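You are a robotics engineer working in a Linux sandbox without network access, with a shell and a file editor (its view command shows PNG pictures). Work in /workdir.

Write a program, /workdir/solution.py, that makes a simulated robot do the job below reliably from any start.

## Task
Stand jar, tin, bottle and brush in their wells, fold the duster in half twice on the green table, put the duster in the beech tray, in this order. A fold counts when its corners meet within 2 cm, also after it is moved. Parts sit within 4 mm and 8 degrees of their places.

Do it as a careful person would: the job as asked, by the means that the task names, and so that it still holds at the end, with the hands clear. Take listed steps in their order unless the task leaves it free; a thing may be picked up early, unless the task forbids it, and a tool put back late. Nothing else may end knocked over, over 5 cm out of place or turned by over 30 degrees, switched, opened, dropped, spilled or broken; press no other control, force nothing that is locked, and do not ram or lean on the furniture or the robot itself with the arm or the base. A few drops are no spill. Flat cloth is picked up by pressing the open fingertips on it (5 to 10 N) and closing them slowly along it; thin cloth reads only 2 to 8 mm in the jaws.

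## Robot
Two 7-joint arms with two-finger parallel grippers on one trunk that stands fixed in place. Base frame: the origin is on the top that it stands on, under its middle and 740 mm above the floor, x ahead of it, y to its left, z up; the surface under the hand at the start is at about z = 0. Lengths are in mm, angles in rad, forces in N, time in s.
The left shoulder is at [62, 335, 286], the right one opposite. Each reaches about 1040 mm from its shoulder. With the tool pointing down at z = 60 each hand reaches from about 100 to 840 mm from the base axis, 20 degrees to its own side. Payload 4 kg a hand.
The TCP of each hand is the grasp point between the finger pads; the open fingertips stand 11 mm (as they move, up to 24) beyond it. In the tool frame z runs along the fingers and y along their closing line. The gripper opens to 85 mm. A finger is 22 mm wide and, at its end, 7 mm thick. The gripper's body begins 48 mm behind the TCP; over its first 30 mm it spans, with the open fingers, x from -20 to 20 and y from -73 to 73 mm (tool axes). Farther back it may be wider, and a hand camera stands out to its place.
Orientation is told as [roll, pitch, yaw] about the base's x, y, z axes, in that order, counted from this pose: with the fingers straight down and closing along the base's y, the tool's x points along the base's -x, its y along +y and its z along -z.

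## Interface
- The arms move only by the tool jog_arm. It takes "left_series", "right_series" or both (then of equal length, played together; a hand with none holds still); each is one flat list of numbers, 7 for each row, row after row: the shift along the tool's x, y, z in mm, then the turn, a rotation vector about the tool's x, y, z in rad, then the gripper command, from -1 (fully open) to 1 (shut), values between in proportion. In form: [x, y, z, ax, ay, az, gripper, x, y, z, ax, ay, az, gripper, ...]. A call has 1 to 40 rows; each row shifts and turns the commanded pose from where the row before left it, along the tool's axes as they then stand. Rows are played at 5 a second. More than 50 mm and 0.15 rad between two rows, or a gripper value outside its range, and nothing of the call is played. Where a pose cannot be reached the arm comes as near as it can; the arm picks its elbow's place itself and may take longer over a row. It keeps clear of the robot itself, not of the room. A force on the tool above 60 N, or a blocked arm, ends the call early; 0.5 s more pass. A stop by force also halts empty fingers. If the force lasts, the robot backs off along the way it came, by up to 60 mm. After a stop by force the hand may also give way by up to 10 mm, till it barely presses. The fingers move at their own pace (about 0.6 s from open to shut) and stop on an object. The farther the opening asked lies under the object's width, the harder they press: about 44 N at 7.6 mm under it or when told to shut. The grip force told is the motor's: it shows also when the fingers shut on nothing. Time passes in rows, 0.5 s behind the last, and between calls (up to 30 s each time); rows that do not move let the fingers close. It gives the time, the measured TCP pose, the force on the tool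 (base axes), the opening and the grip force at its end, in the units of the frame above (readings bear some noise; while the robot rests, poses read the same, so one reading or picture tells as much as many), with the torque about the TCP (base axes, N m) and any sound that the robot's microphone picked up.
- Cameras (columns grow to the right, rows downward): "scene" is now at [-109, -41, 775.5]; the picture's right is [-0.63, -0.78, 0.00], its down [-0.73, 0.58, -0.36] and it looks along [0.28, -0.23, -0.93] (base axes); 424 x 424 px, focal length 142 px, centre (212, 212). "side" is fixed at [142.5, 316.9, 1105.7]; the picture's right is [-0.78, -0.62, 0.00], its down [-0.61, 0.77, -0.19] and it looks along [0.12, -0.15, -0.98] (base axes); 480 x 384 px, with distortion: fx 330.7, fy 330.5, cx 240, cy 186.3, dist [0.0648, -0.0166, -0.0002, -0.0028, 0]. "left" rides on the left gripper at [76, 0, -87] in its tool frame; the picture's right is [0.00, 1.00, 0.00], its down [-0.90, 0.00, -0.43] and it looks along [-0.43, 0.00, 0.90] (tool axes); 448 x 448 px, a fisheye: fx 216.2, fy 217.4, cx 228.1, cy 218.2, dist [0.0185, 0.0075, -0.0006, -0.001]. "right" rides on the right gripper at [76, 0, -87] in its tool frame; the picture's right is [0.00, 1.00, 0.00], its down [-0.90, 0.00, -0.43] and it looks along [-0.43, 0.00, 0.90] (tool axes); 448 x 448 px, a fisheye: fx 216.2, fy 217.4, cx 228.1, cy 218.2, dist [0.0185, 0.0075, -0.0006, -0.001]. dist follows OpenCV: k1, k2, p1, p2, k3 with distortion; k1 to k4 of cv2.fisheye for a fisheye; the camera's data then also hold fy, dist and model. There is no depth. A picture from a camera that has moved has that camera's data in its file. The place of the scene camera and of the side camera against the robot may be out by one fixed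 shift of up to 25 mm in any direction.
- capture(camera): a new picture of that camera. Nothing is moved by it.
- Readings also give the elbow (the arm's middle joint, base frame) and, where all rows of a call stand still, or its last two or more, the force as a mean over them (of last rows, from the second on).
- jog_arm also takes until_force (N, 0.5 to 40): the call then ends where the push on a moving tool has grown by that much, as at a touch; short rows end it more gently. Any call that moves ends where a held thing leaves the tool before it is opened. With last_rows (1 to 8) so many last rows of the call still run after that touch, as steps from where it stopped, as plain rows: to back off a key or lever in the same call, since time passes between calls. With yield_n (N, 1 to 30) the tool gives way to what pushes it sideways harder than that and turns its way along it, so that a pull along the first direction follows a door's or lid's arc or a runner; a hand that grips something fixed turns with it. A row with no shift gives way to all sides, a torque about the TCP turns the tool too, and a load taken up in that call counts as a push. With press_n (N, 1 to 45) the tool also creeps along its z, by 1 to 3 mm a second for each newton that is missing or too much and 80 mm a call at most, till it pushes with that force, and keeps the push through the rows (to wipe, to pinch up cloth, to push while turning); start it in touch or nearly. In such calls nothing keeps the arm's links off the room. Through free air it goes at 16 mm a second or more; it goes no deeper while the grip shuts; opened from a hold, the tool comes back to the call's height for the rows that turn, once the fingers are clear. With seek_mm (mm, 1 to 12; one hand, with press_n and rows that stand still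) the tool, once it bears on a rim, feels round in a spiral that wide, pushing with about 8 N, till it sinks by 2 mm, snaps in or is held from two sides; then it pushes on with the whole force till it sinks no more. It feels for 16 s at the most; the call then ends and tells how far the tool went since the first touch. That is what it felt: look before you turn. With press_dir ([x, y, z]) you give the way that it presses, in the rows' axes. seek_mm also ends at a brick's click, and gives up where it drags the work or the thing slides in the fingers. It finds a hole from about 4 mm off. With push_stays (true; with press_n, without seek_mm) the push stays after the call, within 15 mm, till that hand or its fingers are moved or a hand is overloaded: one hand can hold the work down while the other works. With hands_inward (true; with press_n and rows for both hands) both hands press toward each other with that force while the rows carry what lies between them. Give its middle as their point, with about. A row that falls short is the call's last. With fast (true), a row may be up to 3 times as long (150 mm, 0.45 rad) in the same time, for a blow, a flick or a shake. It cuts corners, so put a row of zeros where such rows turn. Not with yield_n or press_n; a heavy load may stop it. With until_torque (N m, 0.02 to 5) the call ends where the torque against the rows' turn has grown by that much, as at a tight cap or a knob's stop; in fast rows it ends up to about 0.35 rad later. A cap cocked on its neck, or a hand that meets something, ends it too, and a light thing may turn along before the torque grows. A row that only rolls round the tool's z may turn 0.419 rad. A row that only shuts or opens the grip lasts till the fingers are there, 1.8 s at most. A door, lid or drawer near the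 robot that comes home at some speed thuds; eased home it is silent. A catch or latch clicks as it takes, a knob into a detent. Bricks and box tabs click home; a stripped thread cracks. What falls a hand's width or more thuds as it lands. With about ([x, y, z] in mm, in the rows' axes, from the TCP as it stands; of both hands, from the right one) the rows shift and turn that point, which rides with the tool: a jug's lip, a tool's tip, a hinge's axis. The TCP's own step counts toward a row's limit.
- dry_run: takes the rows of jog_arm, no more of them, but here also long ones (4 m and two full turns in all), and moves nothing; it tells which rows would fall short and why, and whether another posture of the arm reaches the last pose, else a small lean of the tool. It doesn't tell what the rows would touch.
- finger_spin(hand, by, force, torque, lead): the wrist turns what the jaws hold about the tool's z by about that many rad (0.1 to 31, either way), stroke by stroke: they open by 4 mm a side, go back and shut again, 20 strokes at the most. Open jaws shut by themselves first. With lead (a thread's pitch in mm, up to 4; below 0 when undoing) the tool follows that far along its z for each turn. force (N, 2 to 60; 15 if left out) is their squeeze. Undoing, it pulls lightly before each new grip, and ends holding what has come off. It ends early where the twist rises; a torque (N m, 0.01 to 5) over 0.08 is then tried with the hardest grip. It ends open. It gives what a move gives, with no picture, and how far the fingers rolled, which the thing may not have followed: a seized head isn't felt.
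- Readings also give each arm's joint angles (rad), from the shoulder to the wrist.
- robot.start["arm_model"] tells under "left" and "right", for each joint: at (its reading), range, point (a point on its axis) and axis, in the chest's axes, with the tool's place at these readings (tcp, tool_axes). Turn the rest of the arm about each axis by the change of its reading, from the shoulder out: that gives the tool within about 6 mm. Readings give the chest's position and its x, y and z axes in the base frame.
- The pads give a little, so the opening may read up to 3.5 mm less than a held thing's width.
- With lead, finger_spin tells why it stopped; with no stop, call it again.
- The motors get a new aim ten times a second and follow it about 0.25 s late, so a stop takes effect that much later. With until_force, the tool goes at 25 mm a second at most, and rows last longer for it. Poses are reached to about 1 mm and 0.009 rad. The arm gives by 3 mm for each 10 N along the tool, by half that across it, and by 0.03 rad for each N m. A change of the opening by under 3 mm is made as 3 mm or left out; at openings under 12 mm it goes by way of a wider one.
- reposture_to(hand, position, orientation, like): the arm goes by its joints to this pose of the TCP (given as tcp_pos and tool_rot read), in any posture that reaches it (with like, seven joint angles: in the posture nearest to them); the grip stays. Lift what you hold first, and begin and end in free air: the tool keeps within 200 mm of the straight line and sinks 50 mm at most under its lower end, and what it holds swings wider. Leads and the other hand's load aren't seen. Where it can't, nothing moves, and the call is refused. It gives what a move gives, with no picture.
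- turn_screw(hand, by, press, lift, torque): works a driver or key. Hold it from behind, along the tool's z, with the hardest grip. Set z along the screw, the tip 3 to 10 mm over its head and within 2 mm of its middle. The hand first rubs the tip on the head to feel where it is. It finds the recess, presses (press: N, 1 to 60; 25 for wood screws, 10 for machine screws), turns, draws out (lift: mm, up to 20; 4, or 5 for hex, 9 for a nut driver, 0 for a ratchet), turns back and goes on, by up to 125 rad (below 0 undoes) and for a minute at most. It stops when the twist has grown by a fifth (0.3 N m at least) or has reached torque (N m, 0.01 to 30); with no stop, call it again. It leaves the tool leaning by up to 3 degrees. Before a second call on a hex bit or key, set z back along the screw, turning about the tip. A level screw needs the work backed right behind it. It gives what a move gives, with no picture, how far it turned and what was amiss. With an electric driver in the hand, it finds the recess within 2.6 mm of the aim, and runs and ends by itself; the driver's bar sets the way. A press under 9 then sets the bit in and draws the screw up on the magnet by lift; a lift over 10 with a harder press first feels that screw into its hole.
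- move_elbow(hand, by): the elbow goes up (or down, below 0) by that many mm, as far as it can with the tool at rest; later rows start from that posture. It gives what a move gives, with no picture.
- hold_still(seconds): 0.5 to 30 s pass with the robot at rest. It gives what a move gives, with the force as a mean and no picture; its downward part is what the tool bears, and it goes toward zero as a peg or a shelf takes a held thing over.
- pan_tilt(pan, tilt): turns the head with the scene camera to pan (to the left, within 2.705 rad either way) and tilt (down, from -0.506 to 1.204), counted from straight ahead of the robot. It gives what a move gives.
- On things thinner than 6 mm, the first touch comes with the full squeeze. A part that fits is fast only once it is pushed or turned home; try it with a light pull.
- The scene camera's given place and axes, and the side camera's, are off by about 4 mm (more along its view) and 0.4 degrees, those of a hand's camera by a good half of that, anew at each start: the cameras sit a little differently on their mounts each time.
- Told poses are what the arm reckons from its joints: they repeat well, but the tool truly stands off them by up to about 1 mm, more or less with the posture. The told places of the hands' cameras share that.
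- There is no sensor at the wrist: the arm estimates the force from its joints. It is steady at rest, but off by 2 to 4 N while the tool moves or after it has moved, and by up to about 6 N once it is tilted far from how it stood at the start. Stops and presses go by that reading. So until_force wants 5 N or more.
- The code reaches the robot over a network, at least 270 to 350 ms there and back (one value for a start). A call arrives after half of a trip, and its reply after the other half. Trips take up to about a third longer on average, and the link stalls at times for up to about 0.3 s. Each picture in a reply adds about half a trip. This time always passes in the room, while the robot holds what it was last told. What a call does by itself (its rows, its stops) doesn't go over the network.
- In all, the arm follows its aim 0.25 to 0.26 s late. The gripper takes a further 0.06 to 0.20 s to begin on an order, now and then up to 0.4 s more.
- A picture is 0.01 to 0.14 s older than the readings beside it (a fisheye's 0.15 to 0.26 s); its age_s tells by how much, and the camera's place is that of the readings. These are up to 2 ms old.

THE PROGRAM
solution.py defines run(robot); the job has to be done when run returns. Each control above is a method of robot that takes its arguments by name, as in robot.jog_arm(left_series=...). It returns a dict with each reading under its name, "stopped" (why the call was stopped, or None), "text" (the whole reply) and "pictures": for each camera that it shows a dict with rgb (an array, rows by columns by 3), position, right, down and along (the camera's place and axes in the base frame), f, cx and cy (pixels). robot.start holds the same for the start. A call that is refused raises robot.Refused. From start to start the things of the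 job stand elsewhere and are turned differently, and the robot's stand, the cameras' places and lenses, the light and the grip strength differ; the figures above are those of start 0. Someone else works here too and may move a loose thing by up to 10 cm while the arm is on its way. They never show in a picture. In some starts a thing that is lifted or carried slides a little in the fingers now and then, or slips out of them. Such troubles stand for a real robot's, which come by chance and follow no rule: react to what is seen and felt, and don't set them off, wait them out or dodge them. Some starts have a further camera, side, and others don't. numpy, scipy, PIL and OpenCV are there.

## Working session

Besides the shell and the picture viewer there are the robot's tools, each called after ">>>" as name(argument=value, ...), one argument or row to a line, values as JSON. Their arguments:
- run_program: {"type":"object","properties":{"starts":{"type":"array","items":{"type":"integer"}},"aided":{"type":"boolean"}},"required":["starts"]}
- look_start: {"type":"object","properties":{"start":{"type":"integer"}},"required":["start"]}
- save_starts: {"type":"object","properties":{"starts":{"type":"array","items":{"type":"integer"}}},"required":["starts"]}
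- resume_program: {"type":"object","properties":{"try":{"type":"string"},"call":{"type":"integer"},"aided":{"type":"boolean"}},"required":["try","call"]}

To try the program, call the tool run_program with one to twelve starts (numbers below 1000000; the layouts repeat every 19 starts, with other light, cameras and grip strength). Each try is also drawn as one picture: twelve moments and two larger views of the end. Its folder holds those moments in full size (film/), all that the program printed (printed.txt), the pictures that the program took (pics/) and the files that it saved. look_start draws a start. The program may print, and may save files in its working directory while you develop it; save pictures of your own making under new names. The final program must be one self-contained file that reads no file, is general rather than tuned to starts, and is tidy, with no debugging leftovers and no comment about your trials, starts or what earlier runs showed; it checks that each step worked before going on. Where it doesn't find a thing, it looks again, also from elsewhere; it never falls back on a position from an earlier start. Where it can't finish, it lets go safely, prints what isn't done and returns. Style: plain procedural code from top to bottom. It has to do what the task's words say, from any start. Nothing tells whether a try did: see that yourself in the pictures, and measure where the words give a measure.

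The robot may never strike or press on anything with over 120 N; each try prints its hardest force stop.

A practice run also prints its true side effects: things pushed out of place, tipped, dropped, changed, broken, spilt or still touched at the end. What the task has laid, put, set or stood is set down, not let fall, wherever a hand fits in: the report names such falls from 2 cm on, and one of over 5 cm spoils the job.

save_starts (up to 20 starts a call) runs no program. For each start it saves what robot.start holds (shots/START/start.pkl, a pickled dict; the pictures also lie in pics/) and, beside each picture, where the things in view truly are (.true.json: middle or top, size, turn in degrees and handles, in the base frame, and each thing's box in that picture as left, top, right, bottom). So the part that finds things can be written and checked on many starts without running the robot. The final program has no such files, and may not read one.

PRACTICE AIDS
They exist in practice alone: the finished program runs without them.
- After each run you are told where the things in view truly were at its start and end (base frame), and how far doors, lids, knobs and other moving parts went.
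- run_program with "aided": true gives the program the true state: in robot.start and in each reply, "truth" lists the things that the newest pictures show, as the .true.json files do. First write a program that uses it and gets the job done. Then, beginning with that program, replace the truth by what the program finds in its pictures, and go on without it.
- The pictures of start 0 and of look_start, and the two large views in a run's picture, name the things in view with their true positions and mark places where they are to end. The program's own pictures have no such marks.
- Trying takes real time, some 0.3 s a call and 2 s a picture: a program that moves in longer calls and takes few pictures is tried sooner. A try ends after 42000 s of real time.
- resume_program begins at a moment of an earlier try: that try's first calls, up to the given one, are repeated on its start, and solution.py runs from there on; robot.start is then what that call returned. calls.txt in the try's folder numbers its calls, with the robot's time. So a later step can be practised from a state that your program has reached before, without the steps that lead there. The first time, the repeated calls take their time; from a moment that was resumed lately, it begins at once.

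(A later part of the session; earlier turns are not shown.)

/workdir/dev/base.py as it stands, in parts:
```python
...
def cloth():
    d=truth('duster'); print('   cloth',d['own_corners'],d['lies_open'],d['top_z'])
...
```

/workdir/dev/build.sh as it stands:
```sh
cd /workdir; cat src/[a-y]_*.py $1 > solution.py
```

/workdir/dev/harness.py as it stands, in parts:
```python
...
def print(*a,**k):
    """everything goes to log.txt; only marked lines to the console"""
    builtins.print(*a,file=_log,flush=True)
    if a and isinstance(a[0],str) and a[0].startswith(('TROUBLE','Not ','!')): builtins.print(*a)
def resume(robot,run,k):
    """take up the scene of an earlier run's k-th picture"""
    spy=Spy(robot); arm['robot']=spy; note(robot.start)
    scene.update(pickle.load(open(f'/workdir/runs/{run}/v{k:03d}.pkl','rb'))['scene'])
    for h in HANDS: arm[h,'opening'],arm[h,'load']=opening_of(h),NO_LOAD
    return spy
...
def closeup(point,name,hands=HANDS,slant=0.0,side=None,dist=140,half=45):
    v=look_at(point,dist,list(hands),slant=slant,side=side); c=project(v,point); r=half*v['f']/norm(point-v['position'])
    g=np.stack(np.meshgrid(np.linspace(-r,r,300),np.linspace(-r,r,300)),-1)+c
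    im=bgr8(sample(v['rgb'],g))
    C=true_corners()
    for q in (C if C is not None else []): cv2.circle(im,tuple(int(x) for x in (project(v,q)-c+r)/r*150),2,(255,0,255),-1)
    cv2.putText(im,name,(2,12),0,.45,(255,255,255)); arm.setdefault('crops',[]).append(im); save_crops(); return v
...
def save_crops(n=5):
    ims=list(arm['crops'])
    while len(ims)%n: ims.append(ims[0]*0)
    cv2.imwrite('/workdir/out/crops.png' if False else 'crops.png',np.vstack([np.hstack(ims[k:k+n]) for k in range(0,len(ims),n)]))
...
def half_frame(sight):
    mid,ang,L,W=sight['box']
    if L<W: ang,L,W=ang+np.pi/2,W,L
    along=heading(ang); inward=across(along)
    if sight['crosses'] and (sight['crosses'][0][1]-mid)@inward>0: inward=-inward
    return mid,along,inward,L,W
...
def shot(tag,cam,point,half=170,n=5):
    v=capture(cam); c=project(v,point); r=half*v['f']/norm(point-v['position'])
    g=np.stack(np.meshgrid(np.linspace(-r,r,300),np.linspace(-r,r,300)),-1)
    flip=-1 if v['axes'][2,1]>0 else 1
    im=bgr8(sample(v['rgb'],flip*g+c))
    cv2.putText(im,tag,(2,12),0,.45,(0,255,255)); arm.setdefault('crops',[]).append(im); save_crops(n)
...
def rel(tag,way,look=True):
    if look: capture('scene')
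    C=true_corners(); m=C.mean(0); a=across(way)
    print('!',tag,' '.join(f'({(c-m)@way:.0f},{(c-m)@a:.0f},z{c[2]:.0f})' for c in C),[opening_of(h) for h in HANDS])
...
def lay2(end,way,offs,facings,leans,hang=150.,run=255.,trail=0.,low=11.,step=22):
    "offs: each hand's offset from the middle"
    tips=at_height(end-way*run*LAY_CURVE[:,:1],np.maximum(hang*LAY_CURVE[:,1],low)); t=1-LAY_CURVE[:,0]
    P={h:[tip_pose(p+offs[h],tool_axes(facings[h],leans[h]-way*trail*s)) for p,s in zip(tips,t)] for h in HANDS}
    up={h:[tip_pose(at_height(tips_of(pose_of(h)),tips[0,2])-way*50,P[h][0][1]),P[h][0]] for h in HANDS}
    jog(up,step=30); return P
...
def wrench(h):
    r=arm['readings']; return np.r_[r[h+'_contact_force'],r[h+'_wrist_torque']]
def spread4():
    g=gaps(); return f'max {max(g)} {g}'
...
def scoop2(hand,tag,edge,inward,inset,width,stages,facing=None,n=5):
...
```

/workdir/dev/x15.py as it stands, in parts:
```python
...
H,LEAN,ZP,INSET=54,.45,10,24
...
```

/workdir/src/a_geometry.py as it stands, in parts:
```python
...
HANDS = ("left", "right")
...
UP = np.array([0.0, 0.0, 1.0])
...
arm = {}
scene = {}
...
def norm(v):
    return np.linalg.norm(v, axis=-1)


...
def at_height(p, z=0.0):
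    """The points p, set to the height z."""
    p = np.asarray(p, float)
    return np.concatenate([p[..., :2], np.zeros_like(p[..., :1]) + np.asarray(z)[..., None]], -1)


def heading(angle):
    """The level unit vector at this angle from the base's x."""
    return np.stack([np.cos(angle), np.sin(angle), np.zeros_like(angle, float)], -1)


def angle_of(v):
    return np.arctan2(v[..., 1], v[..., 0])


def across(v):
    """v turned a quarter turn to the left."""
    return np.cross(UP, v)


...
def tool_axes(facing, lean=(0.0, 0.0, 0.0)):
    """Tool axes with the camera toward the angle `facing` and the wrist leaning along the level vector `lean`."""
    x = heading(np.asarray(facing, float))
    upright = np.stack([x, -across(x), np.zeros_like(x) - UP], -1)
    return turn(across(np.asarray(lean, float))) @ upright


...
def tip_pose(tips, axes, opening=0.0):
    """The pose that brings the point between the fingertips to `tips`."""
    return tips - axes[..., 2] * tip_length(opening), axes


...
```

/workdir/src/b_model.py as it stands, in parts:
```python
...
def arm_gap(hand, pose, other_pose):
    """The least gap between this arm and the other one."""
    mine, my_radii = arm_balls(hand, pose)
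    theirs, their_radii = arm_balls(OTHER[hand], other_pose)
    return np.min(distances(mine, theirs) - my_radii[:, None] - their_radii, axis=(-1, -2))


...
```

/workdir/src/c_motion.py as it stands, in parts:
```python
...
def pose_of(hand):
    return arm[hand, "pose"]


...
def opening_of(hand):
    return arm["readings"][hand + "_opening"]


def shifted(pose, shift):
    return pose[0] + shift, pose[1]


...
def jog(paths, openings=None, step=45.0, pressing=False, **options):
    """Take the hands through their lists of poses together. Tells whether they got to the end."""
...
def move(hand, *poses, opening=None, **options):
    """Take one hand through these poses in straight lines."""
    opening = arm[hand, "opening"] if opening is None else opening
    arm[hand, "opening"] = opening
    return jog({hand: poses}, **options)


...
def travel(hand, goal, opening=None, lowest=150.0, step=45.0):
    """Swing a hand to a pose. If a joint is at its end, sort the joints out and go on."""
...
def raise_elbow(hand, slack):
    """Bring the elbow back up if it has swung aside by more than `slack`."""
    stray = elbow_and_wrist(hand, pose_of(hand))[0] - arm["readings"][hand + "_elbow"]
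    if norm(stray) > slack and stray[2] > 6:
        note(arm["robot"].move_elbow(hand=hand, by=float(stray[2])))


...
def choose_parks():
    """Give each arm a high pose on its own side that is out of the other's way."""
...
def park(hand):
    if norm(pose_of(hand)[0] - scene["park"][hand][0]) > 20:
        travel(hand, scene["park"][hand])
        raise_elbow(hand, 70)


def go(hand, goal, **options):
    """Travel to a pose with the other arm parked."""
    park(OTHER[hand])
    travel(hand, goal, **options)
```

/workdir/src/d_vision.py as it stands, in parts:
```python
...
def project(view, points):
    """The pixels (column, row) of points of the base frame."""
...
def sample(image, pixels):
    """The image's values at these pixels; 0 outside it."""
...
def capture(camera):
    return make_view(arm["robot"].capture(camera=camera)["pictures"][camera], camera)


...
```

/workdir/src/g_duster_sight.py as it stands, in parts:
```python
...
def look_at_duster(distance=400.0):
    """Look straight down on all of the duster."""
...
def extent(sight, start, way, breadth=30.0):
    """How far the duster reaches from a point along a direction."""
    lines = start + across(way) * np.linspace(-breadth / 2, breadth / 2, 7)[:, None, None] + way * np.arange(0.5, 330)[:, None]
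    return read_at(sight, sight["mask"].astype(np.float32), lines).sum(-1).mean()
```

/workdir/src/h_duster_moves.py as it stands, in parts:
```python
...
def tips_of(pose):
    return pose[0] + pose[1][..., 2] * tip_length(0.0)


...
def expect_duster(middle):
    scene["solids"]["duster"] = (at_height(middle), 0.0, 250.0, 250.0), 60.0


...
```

View /workdir/runs/054_start11/crops.png

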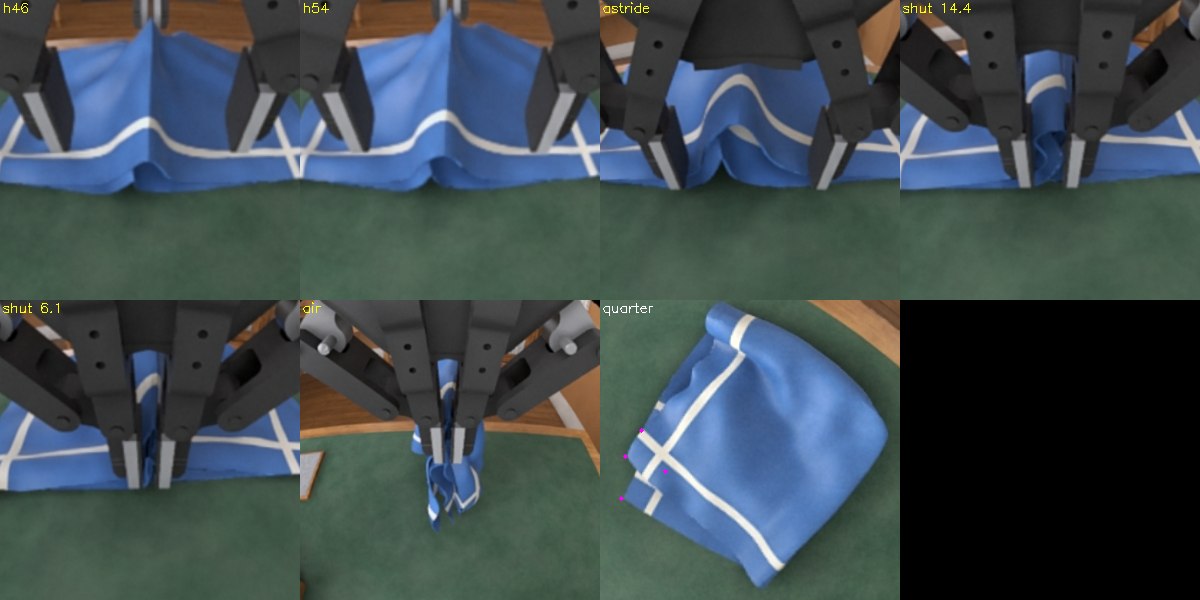

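```bash
cd /workdir; cat src/d_vision.py | sed -n 1,209p
```

```text
# ---------------------------------------------------------------- cameras

# The felt's red, green and blue against its green, as logarithms.
FELT_COLOUR = np.array([-0.245, 0.0, -0.175])


def project(view, points):
    """The pixels (column, row) of points of the base frame."""
    x, y, z = np.moveaxis((np.asarray(points, float) - view["position"]) @ view["axes"], -1, 0)
    if view.get("model") == "fisheye":
        radius = np.hypot(x, y) + 1e-9
        angle = np.arctan2(radius, z)
        scale = angle * np.polyval([*view["dist"][::-1], 1], np.minimum(angle, 1.5) ** 2) / radius
    else:
        scale = 1 / np.maximum(z, 1e-3)
    return np.stack([view["f"] * x * scale + view["cx"], view.get("fy", view["f"]) * y * scale + view["cy"]], -1)


def sample(image, pixels):
    """The image's values at these pixels; 0 outside it."""
    flat = np.clip(pixels, -9, 9999).reshape(-1, 2).astype(np.float32)
    padded = np.zeros(((len(flat) // 1024 + 1) * 1024, 2), np.float32)
    padded[:len(flat)] = flat
    values = cv2.remap(image, padded.reshape(-1, 1024, 2), None, cv2.INTER_LINEAR)
    return values.reshape(len(padded), *image.shape[2:])[:len(flat)].reshape(pixels.shape[:-1] + image.shape[2:])


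def make_view(picture, camera):
    """A picture with its camera's data, and a mask of the part that the robot does not hide."""
    view = dict(picture, camera=camera, position=np.array(picture["position"], float),
                axes=Rotation.from_matrix(np.stack([picture[k] for k in ("right", "down", "along")], 1)).as_matrix(),
                rgb=np.asarray(picture["rgb"])[..., :3].astype(np.float32))
    rows, columns = view["rgb"].shape[:2]
    free = np.zeros((rows, columns), np.uint8)
    free[2:-2, 2:-2] = 1
    if camera in HANDS:
        row, column = np.mgrid[:rows, :columns]
        free[np.hypot(row - view["cy"], column - view["cx"]) > 1.1 * view["f"]] = 0
        low, aside = (row - view["cy"]) / view["f"], np.abs(column - view["cx"]) / view["f"]
        between_fingers = (aside < opening_of(camera) / 270 - 0.02) & (low < 0.5)
        free[(low > 0.07 + 0.6 * np.maximum(aside - 0.55, 0)) & ~between_fingers] = 0
        view["tool"] = pose_of(camera)[1]
        view["position"] += view["tool"] @ scene.get((camera, "mount"), np.zeros(3))
    balls = [(ball[:3], ball[3]) for ball in MAST if camera in HANDS]
    for hand in HANDS:
        balls += list(zip(*arm_balls(hand, pose_of(hand))))[:9 if hand == camera else None]
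    for middle, radius in balls:
        way = middle - view["position"]
        if way @ view["axes"][:, 2] > 1.5 * radius:
            rim = circle_edges(middle, unit(way), 1.15 * radius)[:, 0]
            cv2.fillConvexPoly(free, np.clip(project(view, rim), -3000, 3000).astype(np.int32), 0)
    view["free"] = free.astype(np.float32)
    if "table" in scene:
        balance_colours(view)
    view.update(colours_of(view["rgb"]))
    return view


def balance_colours(view):
    """Take the camera's colour cast out of a view, going by the felt."""
    points = grid(scene["table"][0], 750, 10).reshape(-1, 3)
    points = points[(box_distance(points, scene["table"]) < -50) & (unit(points - view["position"])[:, 2] < -0.6)]
    pixels = project(view, points)
    logs = np.log(sample(view["rgb"], pixels[sample(view["free"], pixels) > 0.9]) + 6)
    casts = logs - logs[:, 1:2] - FELT_COLOUR
    casts = casts[norm(casts) < 0.25]
    if len(casts) > 400:
        scene[view["camera"], "cast"] = np.median(casts, 0)
    view["rgb"] = np.maximum((view["rgb"] + 6) * np.exp(-scene.get((view["camera"], "cast"), 0.0)) - 6, 0).astype(np.float32)


def capture(camera):
    return make_view(arm["robot"].capture(camera=camera)["pictures"][camera], camera)


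def above(value, limit, softness):
    """A soft step from 0 to 1 where the value passes the limit."""
    return 0.5 + 0.5 * np.tanh((value - limit) / softness)


def colours_of(rgb):
    """For each colour that matters here, how surely (0 to 1) each pixel shows it."""
    red, light, blue = np.moveaxis(np.log(rgb + 6), -1, 0)
    red, blue = red - light, blue - light
    plain = above(red, -0.09, 0.04) * above(-red, -0.2, 0.06) * above(blue, -0.33, 0.08) * above(-blue, -0.1, 0.05)
    return {"felt": above(-red, 0.14, 0.07) * above(-blue, -0.05, 0.06) * above(blue - red, -0.1, 0.1),
            "wood": above(red, 0.04, 0.07) * above(red - blue, 0.25, 0.1),
            "blue": above(blue, 0.1, 0.06) * above(blue - red, 0.25, 0.1),
            "red": above(red, 0.5, 0.15) * above(red + blue, 0.4, 0.15),
            "yellow": above(-blue - 1.6 * red, 0.22, 0.1) * above(red, -0.06, 0.04) * above(light, 4.3, 0.2),
            "amber": above(red, 0.3, 0.1) * above(-red - blue, -0.45, 0.15) * above(-light, -4.9, 0.2),
            "pale": plain * above(light, 4.65, 0.15),
            "black": plain * above(-light, -4.7, 0.15),
            "dark": above(-light, -4.45, 0.2)}


def look_at(target, distance, hands=HANDS, slant=0.0, side=None, spin=None):
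    """Take a picture with a hand's camera this far from the target.

    As nearly as the arm can, it looks down at this slant, from this side, with the hand spun this far.
    """
    facings, leans, sides = (a.ravel() for a in np.meshgrid(np.arange(20) * np.pi / 10, [0.0, 0.1, 0.2, 0.35, 0.55, 0.75],
                                                            np.arange(12) * np.pi / 6))
    best = None
    for hand in hands:
        bearing = angle_of(target - SHOULDER[hand])
        axes = tool_axes(bearing + facings, leans[:, None] * heading(bearing + sides))
        poses = target - axes[..., 2] * distance - axes @ CAMERA_AT, axes
        points, spins = in_base(poses, np.concatenate([hand_hull(85), arm[hand, "load"]])), wrap(facings)
        costs = (3 * pose_cost(hand, poses) + np.abs(leans - slant)
                 + tight(np.minimum(things_gap(points), points[..., 2].min(-1)), 15, 30)
                 + 0.03 * np.abs(spins - to_polar(hand, pose_of(hand))[5]) + norm(poses[0] - pose_of(hand)[0]) / 5000
                 + (0.1 * spins ** 2 if spin is None else 0.5 * np.abs(spins - spin))
                 + (0 if side is None else 0.2 * np.abs(wrap(bearing + sides - side))))
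        index = np.argmin(costs)
        if best is None or costs[index] < best[0]:
            best = costs[index], hand, (poses[0][index], axes[index])
    cost, hand, pose = best
    if cost > 4:
        raise Trouble("no camera can be brought there")
    go(hand, pose, opening=None if len(arm[hand, "load"]) else 85.0)
    return capture(hand)


def grid(middle, half, step, z=0.0):
    """Points of a level square; the first index runs along x, the second along y."""
    steps = np.arange(-half, half + step / 2, step)
    return at_height(np.stack(np.meshgrid(middle[0] + steps, middle[1] + steps, indexing="ij"), -1), z)


def seen_from_above(views, points, *colours, spread=0):
    """How surely these points show each colour, as a mean over the views that see them; 0 where none does."""
    total, weights = 0.0, 0.0
    for view in views:
        pixels, way = project(view, points), points - view["position"]
        weight = sample(view["free"], pixels) * (view["f"] * unit(way)[..., 2] / norm(way)) ** 4
        images = [ndimage.maximum_filter(view[colour], 1 + 2 * spread) for colour in colours]
        total, weights = total + np.array([sample(image, pixels) for image in images]) * weight, weights + weight
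    return total / (weights + 1e-6)


def inside(along, beside, length, width, step=4.0):
    """1 inside a rectangle and 0 outside it, with a soft edge."""
    return (np.clip((length / 2 - np.abs(along)) / step + 0.5, 0, 1)
            * np.clip((width / 2 - np.abs(beside)) / step + 0.5, 0, 1))


def best_match(maps, points, areas, reach, angles, allowed=True):
    """Slide and turn a pattern, one area for each map, to where the maps' means over the areas are greatest."""
    step = points[1, 0, 0] - points[0, 0, 0]
    offsets = grid((0, 0), step * math.ceil(reach / step), step)
    best = (-np.inf, None, None)
    for angle in angles:
        kernels = areas(offsets @ heading(angle), offsets @ across(heading(angle)))
        score = sum(cv2.filter2D(values.astype(np.float32), -1, (kernel / kernel.sum()).astype(np.float32),
                                 borderType=cv2.BORDER_CONSTANT) for values, kernel in zip(maps, kernels)) / len(maps)
        score = np.where(allowed, score, -1)
        index = np.unravel_index(np.argmax(score), score.shape)
        if score[index] > best[0]:
            best = float(score[index]), points[index], float(angle)
    return best


def circle_edges(middle, axis, radius):
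    """Points round a circle, and its direction at each."""
    first = unit(np.cross(axis, [0.3, 0.5, 0.8]))
    angles = np.linspace(0, 2 * np.pi, int(1.5 * radius) + 8, endpoint=False)[:, None]
    spokes = np.cos(angles) * first + np.sin(angles) * np.cross(axis, first)
    return np.stack([middle + radius * spokes, np.cross(axis, spokes)], 1)


def box_edges(box, z):
    """Points round a level rectangle, and its direction at each."""
    middle, angle, length, width = box
    edges = []
    for quarter, (long, wide) in enumerate([(length, width), (width, length)] * 2):
        way = heading(angle + quarter * np.pi / 2)
        edges += [(at_height(middle, z) + way * s + across(way) * wide / 2, way) for s in np.arange(2 - long / 2, long / 2, 4)]
    return np.array(edges)


def snap(view, edges, pivot, reach, swing=0.0, rise=False):
    """Shift a thing's edges, and turn them about the pivot, until they lie on steps of colour.

    Gives the mean contrast across the edges, the shift and the turn.
    """
    edges = edges[sample(view["free"], project(view, edges[:, 0])) > 0.9]
    if len(edges) < 12:
        return 0.0, np.zeros(3), 0.0
    rays = edges[:, 0] - view["position"]
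    sideways = unit(np.cross(edges[:, 1], rays)) * norm(rays)[:, None] / view["f"]
    sides = edges[:, 0] - pivot + np.array([sideways, -sideways])
    image = cv2.GaussianBlur(np.sqrt(view["rgb"]), (0, 0), 0.6)

    def contrast(shifts, angle):
        values = sample(image, project(view, sides @ turn(UP * angle).T + pivot + shifts[:, None, None]))
        return np.log1p(norm(values[:, 0] - values[:, 1])).mean(-1)

    shifts = grid((0, 0), reach, 1.0).reshape(-1, 3)
    angles = np.linspace(-swing, swing, 1 + 2 * math.ceil(swing * norm(sides).max() / 2))
    table = np.array([contrast(shifts, angle) for angle in angles])
    row, column = np.unravel_index(np.argmax(table), table.shape)
    start, scale = np.r_[shifts[column], angles[row]], np.array([1, 1, 2.0 * rise, 0.01 * (swing > 0)])
    fit = minimize(lambda p: -contrast((start + p * scale)[None, :3], start[3] + p[3] * scale[3])[0], np.zeros(4),
                   method="Nelder-Mead", options=dict(initial_simplex=np.eye(5, 4), xatol=0.03, fatol=1e-4))
    found = start + fit.x * scale
    return -fit.fun, found[:3], found[3]
```

```bash
cd /workdir; cat >> dev/harness.py <<'EOF'
def profile(view,edge,inward,z=2.):
    s=np.arange(-30,70,.5); P=edge+UP*z+inward*s[:,None]+across(inward)*np.linspace(-12,12,9)[:,None,None]
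    c=sample(view['rgb'],project(view,P)).mean(0); felt,cloth=c[:16].mean(0),np.median(c[130:],0)
    t=(np.log(c[:,2]/c[:,1])-np.log(felt[2]/felt[1]))/(np.log(cloth[2]/cloth[1])-np.log(felt[2]/felt[1]))
    w=np.clip(c[:,0]-(cloth[0]+c[:,0].max())/2,0,None)
    return round(float(s[np.argmax(t>.5)]),1),round(float(w@s/w.sum()),1)
def swing_lay(c,span,a0,kws,z=185,apart=.3,end=np.array([470.,-150,0])):
    X,Y=np.eye(3)[:2]
    jog({h:[tip_pose(c+heading(a+(h=='left')*np.pi)*span/2+UP*z,tool_axes(a+(h=='left')*np.pi,heading(a+(h=='left')*np.pi)*apart)) for a in np.linspace(a0,-np.pi/2,7)] for h in HANDS},step=15)
    F={'left':np.pi/2,'right':-np.pi/2}; Ln={'left':Y*apart,'right':-Y*apart}
    for kw in kws:
        kw=dict(dict(hang=145.,run=235.,low=14.),**kw); sp=span+kw.pop('extra',0); offs={'left':Y*sp/2,'right':-Y*sp/2}
        P=lay2(end,X,offs,F,Ln,**kw)
        jog({h:P[h][1:] for h in HANDS},step=22); rel(f'laid {kw.get("trail")}',X); print('!  ',spread4(),arm['readings']['stopped'])
    for h in HANDS: arm[h,'opening']=20.
    jog({h:[pose_of(h)]*3 for h in HANDS})
    jog({h:[shifted(pose_of(h),-pose_of(h)[1][:,2]*d) for d in (10,30,100)] for h in HANDS}); rel('released',X); print('!  ',spread4())
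    choose_parks(); expect_duster(end-X*75); s=look_at_duster(340.); closeup(s['box'][0],'quarter',dist=250,half=120); save_crops(4)
EOF
cat > dev/x17.py <<'EOF'
X,Y=np.eye(3)[:2]; Z0=np.zeros(3)
def run(robot):
    spy=resume(robot,'045_start11',12); spy.quiet=True
    sight=look_at_duster(340.); mid,along,inward,L,W=half_frame(sight); along=along*np.sign(along[1])
    edge=mid-inward*extent(sight,mid,-inward); fold=mid+inward*extent(sight,mid,inward)
    b=fold-inward*30; f=angle_of(inward); g=f+np.pi; LEAN=.28
    R=lambda h,o,d=0: tip_pose(b+UP*h+inward*d,tool_axes(f),o)
    def Lp(p,o):
        axes=tool_axes(g,-inward*LEAN); return tip_pose(p-axes[:,0]*11,axes,o)
    scene['solids'].pop('duster'); go('left',Lp(edge-inward*70+UP*90,38),opening=38.); raise_elbow('left',40); scene['park']['left']=pose_of('left')
    travel('right',R(90,38),opening=38.); raise_elbow('right',40)
    jog({'right':[R(15,38)]}); jog({'right':[R(.5,38)]*2},pressing=True,step=8.)
    move('left',Lp(edge-inward*10+UP*50,64),opening=64.)
    d=0
    for k in range(4):
        v=capture('left'); e,st=profile(v,edge,inward); print('! drag',d,'edge',e,'stripe',st,'exposed',round(st-e-22,1),'F',wrench('right')[:3]); rel('',Y,False)
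        if k in (0,1) or st-e-22>7: shot(f'd{d}','left',edge+inward*20,60,4)
        if st-e-22>7: break
        more=min(9-(st-e-22),16); jog({'right':[R(.5,38,d+more*s) for s in (.25,.5,.75,1,1)]},pressing=True); d+=more
    p=edge+inward*(e+1)
    move('left',Lp(p+UP*12,38),opening=38.); jog({'left':[Lp(p-UP*.5,38)]*2},pressing=True,step=8.); shot(f'down F{wrench("left")[2]}','left',p+UP*10,50,4)
    os=(32,26,20,13,6,0,0,0)
    jog({'left':[Lp(p-UP*(.5-.6*(1-o/38)),o) for o in os],'right':[R(.5,o,d) for o in os]},{h:os for h in HANDS},pressing=True)
    jog({'left':[Lp(p+UP*z,0) for z in (4,8,25)],'right':[R(z,0,d) for z in (4,8,25)]}); shot(f'up {opening_of("left")} {opening_of("right")}','left',p+UP*20,60,4)
    jog({'left':[Lp(p+UP*195,0)],'right':[R(195,0,d)]},step=15)
    rel('lifted',Y); shot('air','left',p+UP*140,100,4)
    T={h:tips_of(pose_of(h)) for h in HANDS}
    swing_lay(at_height(T['left']+T['right'])/2,norm(T['left']-T['right']),0,[dict(),dict(trail=-.6)],apart=.2)
EOF
sh dev/build.sh "dev/harness.py dev/x17.py"; python -c "import solution"
```

```text
(no output)
```

>>> resume_program(
  try="045_start11",
  call=185,
  aided=true,
)

```text
start 11: the program ran to its end; ended at 632 s after 45 calls; force stops 0; side effects: none; picture: runs/055_start11/film.png
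truly, at the start (base frame, mm): oak holder middle [202.0, 147.0, 14.0], turned -98.0 degrees; beeswax jar middle [367.0, 343.0, 27.0], turned -50.0 degrees; polish tin middle [367.0, 101.0, 43.0], turned 75.0 degrees; oil bottle middle [447.0, 40.0, 15.0], turned -172.0 degrees; stubby brush middle [394.0, 178.0, 53.0], turned -104.0 degrees; duster middle [140.0, 775.0, 23.0], its own corners [[94.0, 778.0, 1.0], [145.0, 854.0, 5.0], [211.0, 844.0, 2.0], [98.0, 695.0, 4.0]], 17% lying open; green table top [115.0, 260.0, 0.0], turned 90.0 degrees; beech tray top [399.0, 795.0, 4.0], turned 92.0 degrees; polish board middle [389.0, 184.0, 4.0], turned 94.0 degrees; beech tray middle [399.0, 795.0, 13.0], turned 92.0 degrees
truly, at the end (base frame, mm): oak holder middle [203.0, 147.0, 14.0], turned -98.0 degrees; beeswax jar middle [212.0, 215.0, 35.0], turned 76.0 degrees; polish tin middle [205.0, 161.0, 43.0], turned 111.0 degrees; oil bottle middle [198.0, 112.0, 50.0], turned 174.0 degrees; stubby brush middle [192.0, 69.0, 53.0], turned -82.0 degrees; duster middle [334.0, -184.0, 8.0], its own corners [[235.0, -171.0, 3.0], [272.0, -95.0, 1.0], [284.0, -88.0, 1.0], [288.0, -212.0, 1.0]], 32% lying open; green table top [115.0, 260.0, 0.0], turned 90.0 degrees; beech tray top [399.0, 795.0, 4.0], turned 92.0 degrees; polish board middle [389.0, 184.0, 4.0], turned 94.0 degrees
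! drag 0 edge 0.0 stripe 27.0 exposed 5.0 F [-0.7 -1.6  5.9]
!  (-158,-4,z1) (-154,2,z1) (158,4,z10) (154,-3,z1) [64.2, 38.4]
! drag 4.0 edge 3.5 stripe 30.4 exposed 4.9 F [-2.6  0.   3.9]
!  (-157,-3,z1) (-152,2,z1) (156,5,z10) (153,-3,z1) [64.2, 38.4]
! drag 8.100000000000001 edge 8.0 stripe 34.6 exposed 4.6 F [-2. -1.  4.]
!  (-156,-2,z1) (-152,2,z1) (156,4,z10) (152,-4,z1) [64.2, 38.4]
! drag 12.5 edge 12.5 stripe 39.8 exposed 5.3 F [-2.1  0.5  4.4]
!  (-156,-3,z1) (-151,3,z1) (155,4,z10) (153,-3,z1) [64.2, 38.4]
! lifted (-32,-20,z8) (3,41,z59) (8,56,z55) (22,-76,z1) [1.9, 2.7]
! laid None (-35,-29,z4) (-1,48,z1) (14,54,z1) (23,-74,z1) [1.9, 2.7]
!   max 128 [84, 96, 16, 73, 124, 128] None
! laid -0.6 (-36,-28,z2) (4,44,z1) (15,54,z2) (18,-70,z1) [1.9, 2.7]
!   max 124 [82, 96, 14, 69, 116, 124] None
! released (-35,-30,z3) (2,46,z1) (14,54,z1) (18,-70,z1) [20.1, 19.8]
!   max 124 [85, 96, 14, 67, 118, 124]
```

View /workdir/runs/055_start11/crops.png

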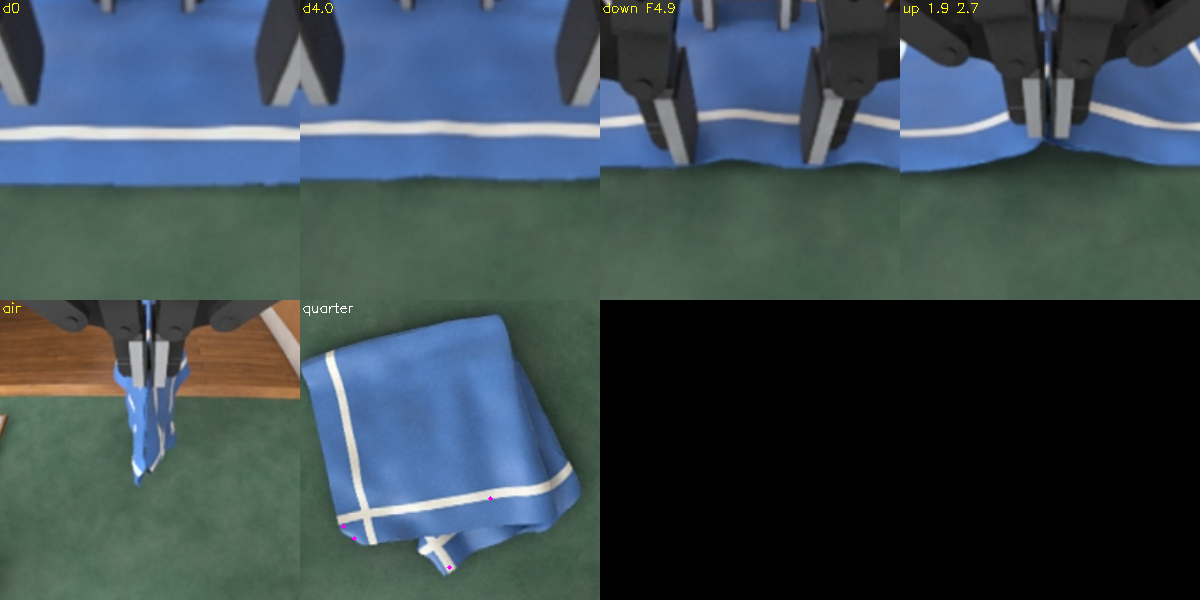

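```bash
cd /workdir; cat >> dev/harness.py <<'EOF'
def plain(i,w,hi,ho,ho2):
    f=lambda ss:[(i,w*s,hi,ho if w*s>i else ho2) for s in ss]
    return [f((1,1,.9,.8,.7,.6,.5,.4,.3,.2,.1,0,0,0))+[(i,0,hi+h,ho2+h) for h in (4,8,30)]]
EOF
cat > dev/x18.py <<'EOF'
X,Y=np.eye(3)[:2]; Z0=np.zeros(3)
INSET,BIAS=44,0
def run(robot):
    spy=resume(robot,'045_start11',12); spy.quiet=True
    sight=look_at_duster(340.); mid,along,inward,L,W=half_frame(sight); along=along*np.sign(along[1])
    edge=mid-inward*extent(sight,mid,-inward); fold=mid+inward*extent(sight,mid,inward); scene['solids'].pop('duster')
    park('right'); g=-np.pi/2
    scoop2('left','scoop',edge+along*BIAS,inward,0,0,plain(INSET,INSET+12,-2.5,-4.5,-3.7),facing=g,n=4)
    p=edge+inward*INSET+along*BIAS; Lp=lambda z,d=0: tip_pose(p+UP*z+inward*d,tool_axes(g,-inward*.55))
    move('left',Lp(14),step=10); raise_elbow('left',40); scene['park']['left']=pose_of('left'); rel('scooped',Y)
    b=fold-inward*14; f=angle_of(inward); R=lambda z,o,d=0: tip_pose(b+UP*z+inward*d,tool_axes(f,inward*.1),o)
    travel('right',R(90,38,70),opening=38.); raise_elbow('right',40); print('! gap',arm_gap('left',pose_of('left'),R(0,38)))
    jog({'right':[R(25,38)]}); jog({'right':[R(-1,38)]*2},pressing=True,step=8.)
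    os=(32,26,20,13,6,0,0,0)
    jog({'right':[R(-1+.6*(1-o/38),o) for o in os]},{'right':os},pressing=True)
    jog({'right':[R(z,0) for z in (4,8,14)]})
    jog({'left':[Lp(185)],'right':[R(195,0)]},step=15)
    rel('lifted',Y); shot('air','left',p+UP*140,100,4)
    span=norm(p-b); c=(p+b)/2
    def P(h,m,a,trail=0,sp=span):
        u=heading(a+(h=='left')*np.pi); return tip_pose(m+u*sp/2,tool_axes(a-np.pi/2 if h=='left' else a,u*(.5 if h=='left' else .2)-X*trail))
    # the left hand would turn too far; lay without a swing, along -y
    for kw in (dict(),dict(trail=-.5)):
        offs={'left':-X*span/2,'right':X*span/2}; end=np.array([400.,40,0])
        Q=lay2(end,Y,offs,{'left':g,'right':0.},{'left':-X*.5,'right':X*.25},hang=145.,run=200.,low=14.,**kw)
        ok=jog({h:Q[h][1:] for h in HANDS},step=22); rel(f'laid {kw}',Y); print('!  ',spread4(),ok)
    for h in HANDS: arm[h,'opening']=20.
    jog({h:[pose_of(h)]*3 for h in HANDS})
    jog({h:[shifted(pose_of(h),-pose_of(h)[1][:,2]*d) for d in (10,30,100)] for h in HANDS}); rel('released',Y); print('!  ',spread4())
    choose_parks(); expect_duster(end-Y*75); s=look_at_duster(340.); closeup(s['box'][0],'quarter',dist=250,half=120); save_crops(4)
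EOF
sh dev/build.sh "dev/harness.py dev/x18.py"; python -c "import solution"
```

```text
(no output)
```

>>> resume_program(
  try="045_start11",
  call=185,
  aided=true,
)

```text
start 11: the program ran to its end; ended at 622 s after 36 calls; force stops 0; side effects: none; picture: runs/056_start11/film.png
truly, at the start (base frame, mm): oak holder middle [202.0, 147.0, 14.0], turned -98.0 degrees; beeswax jar middle [367.0, 343.0, 27.0], turned -50.0 degrees; polish tin middle [367.0, 101.0, 43.0], turned 75.0 degrees; oil bottle middle [447.0, 40.0, 15.0], turned -172.0 degrees; stubby brush middle [394.0, 178.0, 53.0], turned -104.0 degrees; duster middle [140.0, 775.0, 23.0], its own corners [[94.0, 778.0, 1.0], [145.0, 854.0, 5.0], [211.0, 844.0, 2.0], [98.0, 695.0, 4.0]], 17% lying open; green table top [115.0, 260.0, 0.0], turned 90.0 degrees; beech tray top [399.0, 795.0, 4.0], turned 92.0 degrees; polish board middle [389.0, 184.0, 4.0], turned 94.0 degrees; beech tray middle [399.0, 795.0, 13.0], turned 92.0 degrees
truly, at the end (base frame, mm): oak holder middle [203.0, 147.0, 14.0], turned -98.0 degrees; beeswax jar middle [212.0, 215.0, 35.0], turned 76.0 degrees; polish tin middle [205.0, 161.0, 43.0], turned 111.0 degrees; oil bottle middle [198.0, 112.0, 50.0], turned 174.0 degrees; stubby brush middle [192.0, 69.0, 53.0], turned -82.0 degrees; duster middle [379.0, -37.0, 7.0], its own corners [[278.0, -80.0, 1.0], [281.0, -85.0, 1.0], [300.0, -87.0, 1.0], [344.0, -137.0, 4.0]], 29% lying open; green table top [115.0, 260.0, 0.0], turned 90.0 degrees; beech tray top [399.0, 795.0, 4.0], turned 92.0 degrees; polish board middle [389.0, 184.0, 4.0], turned 94.0 degrees
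! scoop ['o3.0 F-2 T0.08']
! scooped (-129,4,z1) (-126,8,z1) (128,-2,z5) (127,-10,z1) [3.0, 84.7]
! gap 33.142664597809656
! lifted (-35,14,z100) (-33,20,z105) (35,4,z62) (32,-36,z30) [3.0, 2.7]
! laid {} (12,18,z1) (9,14,z1) (10,3,z1) (-31,-34,z4) [3.0, 2.7]
!   max 68 [5, 15, 11, 68, 63, 55] True
! laid {'trail': -0.5} (18,22,z1) (15,20,z1) (9,2,z1) (-42,-42,z3) [3.0, 2.7]
!   max 88 [4, 22, 19, 88, 84, 67] False
! released (17,23,z1) (12,20,z1) (10,1,z1) (-40,-43,z4) [20.5, 20.1]
!   max 87 [6, 23, 19, 87, 82, 67]
```

View /workdir/runs/056_start11/crops.png

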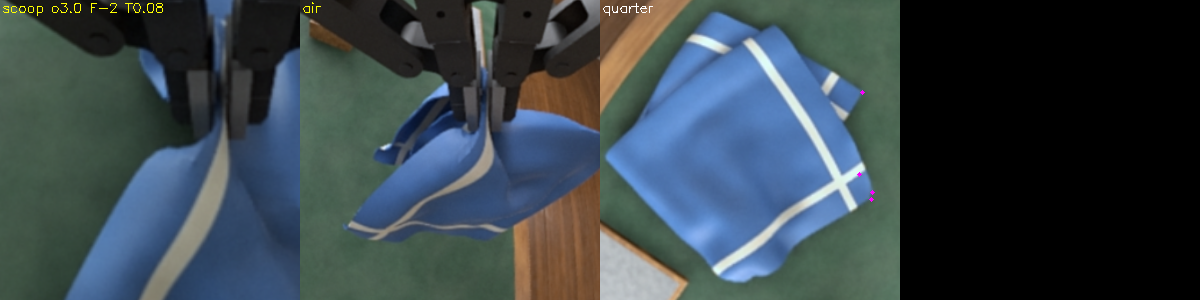

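```bash
cd /workdir; cat >> dev/harness.py <<'EOF'
def finish(way,middle,o=20.):
    for h in HANDS: arm[h,'opening']=o
    jog({h:[pose_of(h)]*3 for h in HANDS})
    jog({h:[shifted(pose_of(h),-pose_of(h)[1][:,2]*d) for d in (10,30,100)] for h in HANDS}); rel('released',way); print('!  ',spread4())
    choose_parks(); expect_duster(middle); s=look_at_duster(340.); closeup(s['box'][0],'quarter',dist=250,half=120); save_crops(4)
EOF
cat > dev/x19.py <<'EOF'
X,Y=np.eye(3)[:2]; Z0=np.zeros(3)
PEAK,RUN,WM,WF=128,195,30,30
def run(robot):
    spy=resume(robot,'045_start11',12); spy.quiet=True
    sight=look_at_duster(340.); mid,along,inward,L,W=half_frame(sight); along=along*np.sign(along[1])
    edge=mid-inward*extent(sight,mid,-inward); fold=mid+inward*extent(sight,mid,inward)
    P={'left':edge+inward*14,'right':fold-inward*11}; F={'left':angle_of(-inward),'right':angle_of(inward)}; Wd={'left':WM,'right':WF}; out={'left':-inward,'right':inward}
    H=lambda h,y,z,o=0,lean=0.,lead=0.: tip_pose(P[h]+along*y+UP*z,tool_axes(F[h],out[h]*lean+along*lead),o)
    scene['solids'].pop('duster'); go('left',shifted(H('left',0,90,WM),-inward*70),opening=WM); raise_elbow('left',40)
    travel('right',H('right',0,90,WF),opening=WF); raise_elbow('right',40); print('! gap',arm_gap('left',H('left',0,0),H('right',0,0)))
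    jog({h:[H(h,0,20,Wd[h])] for h in HANDS}); jog({h:[H(h,0,-.5,Wd[h])]*2 for h in HANDS},pressing=True,step=8.)
    sh=(.8,.6,.4,.2,0,0,0)
    jog({h:[H(h,0,-.5+.6*(1-s),Wd[h]*s) for s in sh] for h in HANDS},{h:[Wd[h]*s for s in sh] for h in HANDS},pressing=True)
    jog({h:[H(h,0,z) for z in (4,8,25,70)] for h in HANDS},step=15); rel('z70',Y); shot('z70','left',mid+UP*30,140,4)
    jog({h:[H(h,0,105,0,.15)] for h in HANDS},step=15); rel('z105',Y); shot('z105','left',mid+UP*50,140,4)
    path=[(10,PEAK),(.25*RUN,PEAK),(.5*RUN,PEAK*.85),(.75*RUN,PEAK*.5),(.92*RUN,PEAK*.2),(RUN,14)]
    ok=jog({h:[H(h,y,z,0,.15,.3*y/RUN) for y,z in path] for h in HANDS},step=22); rel('laid',Y); print('!  ',spread4(),ok)
    finish(Y,mid+along*(RUN-75))
EOF
sh dev/build.sh "dev/harness.py dev/x19.py"; python -c "import solution"
```

```text
(no output)
```

>>> resume_program(
  try="045_start11",
  call=185,
  aided=true,
)

```text
start 11: the program ran to its end; ended at 582 s after 25 calls; force stops 0; side effects: none; picture: runs/057_start11/film.png
truly, at the start (base frame, mm): oak holder middle [202.0, 147.0, 14.0], turned -98.0 degrees; beeswax jar middle [367.0, 343.0, 27.0], turned -50.0 degrees; polish tin middle [367.0, 101.0, 43.0], turned 75.0 degrees; oil bottle middle [447.0, 40.0, 15.0], turned -172.0 degrees; stubby brush middle [394.0, 178.0, 53.0], turned -104.0 degrees; duster middle [140.0, 775.0, 23.0], its own corners [[94.0, 778.0, 1.0], [145.0, 854.0, 5.0], [211.0, 844.0, 2.0], [98.0, 695.0, 4.0]], 17% lying open; green table top [115.0, 260.0, 0.0], turned 90.0 degrees; beech tray top [399.0, 795.0, 4.0], turned 92.0 degrees; polish board middle [389.0, 184.0, 4.0], turned 94.0 degrees; beech tray middle [399.0, 795.0, 13.0], turned 92.0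 degrees
truly, at the end (base frame, mm): oak holder middle [203.0, 147.0, 14.0], turned -98.0 degrees; beeswax jar middle [212.0, 215.0, 35.0], turned 76.0 degrees; polish tin middle [205.0, 161.0, 43.0], turned 111.0 degrees; oil bottle middle [198.0, 112.0, 50.0], turned 174.0 degrees; stubby brush middle [192.0, 69.0, 53.0], turned -82.0 degrees; duster middle [382.0, -20.0, 11.0], its own corners [[318.0, -104.0, 1.0], [310.0, -87.0, 2.0], [315.0, -30.0, 1.0], [325.0, -28.0, 1.0]], 25% lying open; green table top [115.0, 260.0, 0.0], turned 90.0 degrees; beech tray top [399.0, 795.0, 4.0], turned 92.0 degrees; polish board middle [389.0, 184.0, 4.0], turned 94.0 degrees
! gap 8.714286804199219
! z70 (-129,-6,z1) (-119,2,z1) (122,8,z9) (126,-4,z1) [1.5, 2.3]
! z105 (-97,-7,z1) (-87,0,z1) (89,9,z8) (94,-3,z1) [1.5, 2.3]
! laid (-41,-1,z1) (-24,7,z2) (32,3,z1) (33,-8,z1) [1.5, 1.9]
!   max 74 [19, 73, 56, 74, 59, 11] True
! released (-42,-1,z1) (-25,7,z2) (32,2,z1) (34,-8,z1) [19.8, 20.1]
!   max 76 [19, 74, 57, 76, 61, 10]
```

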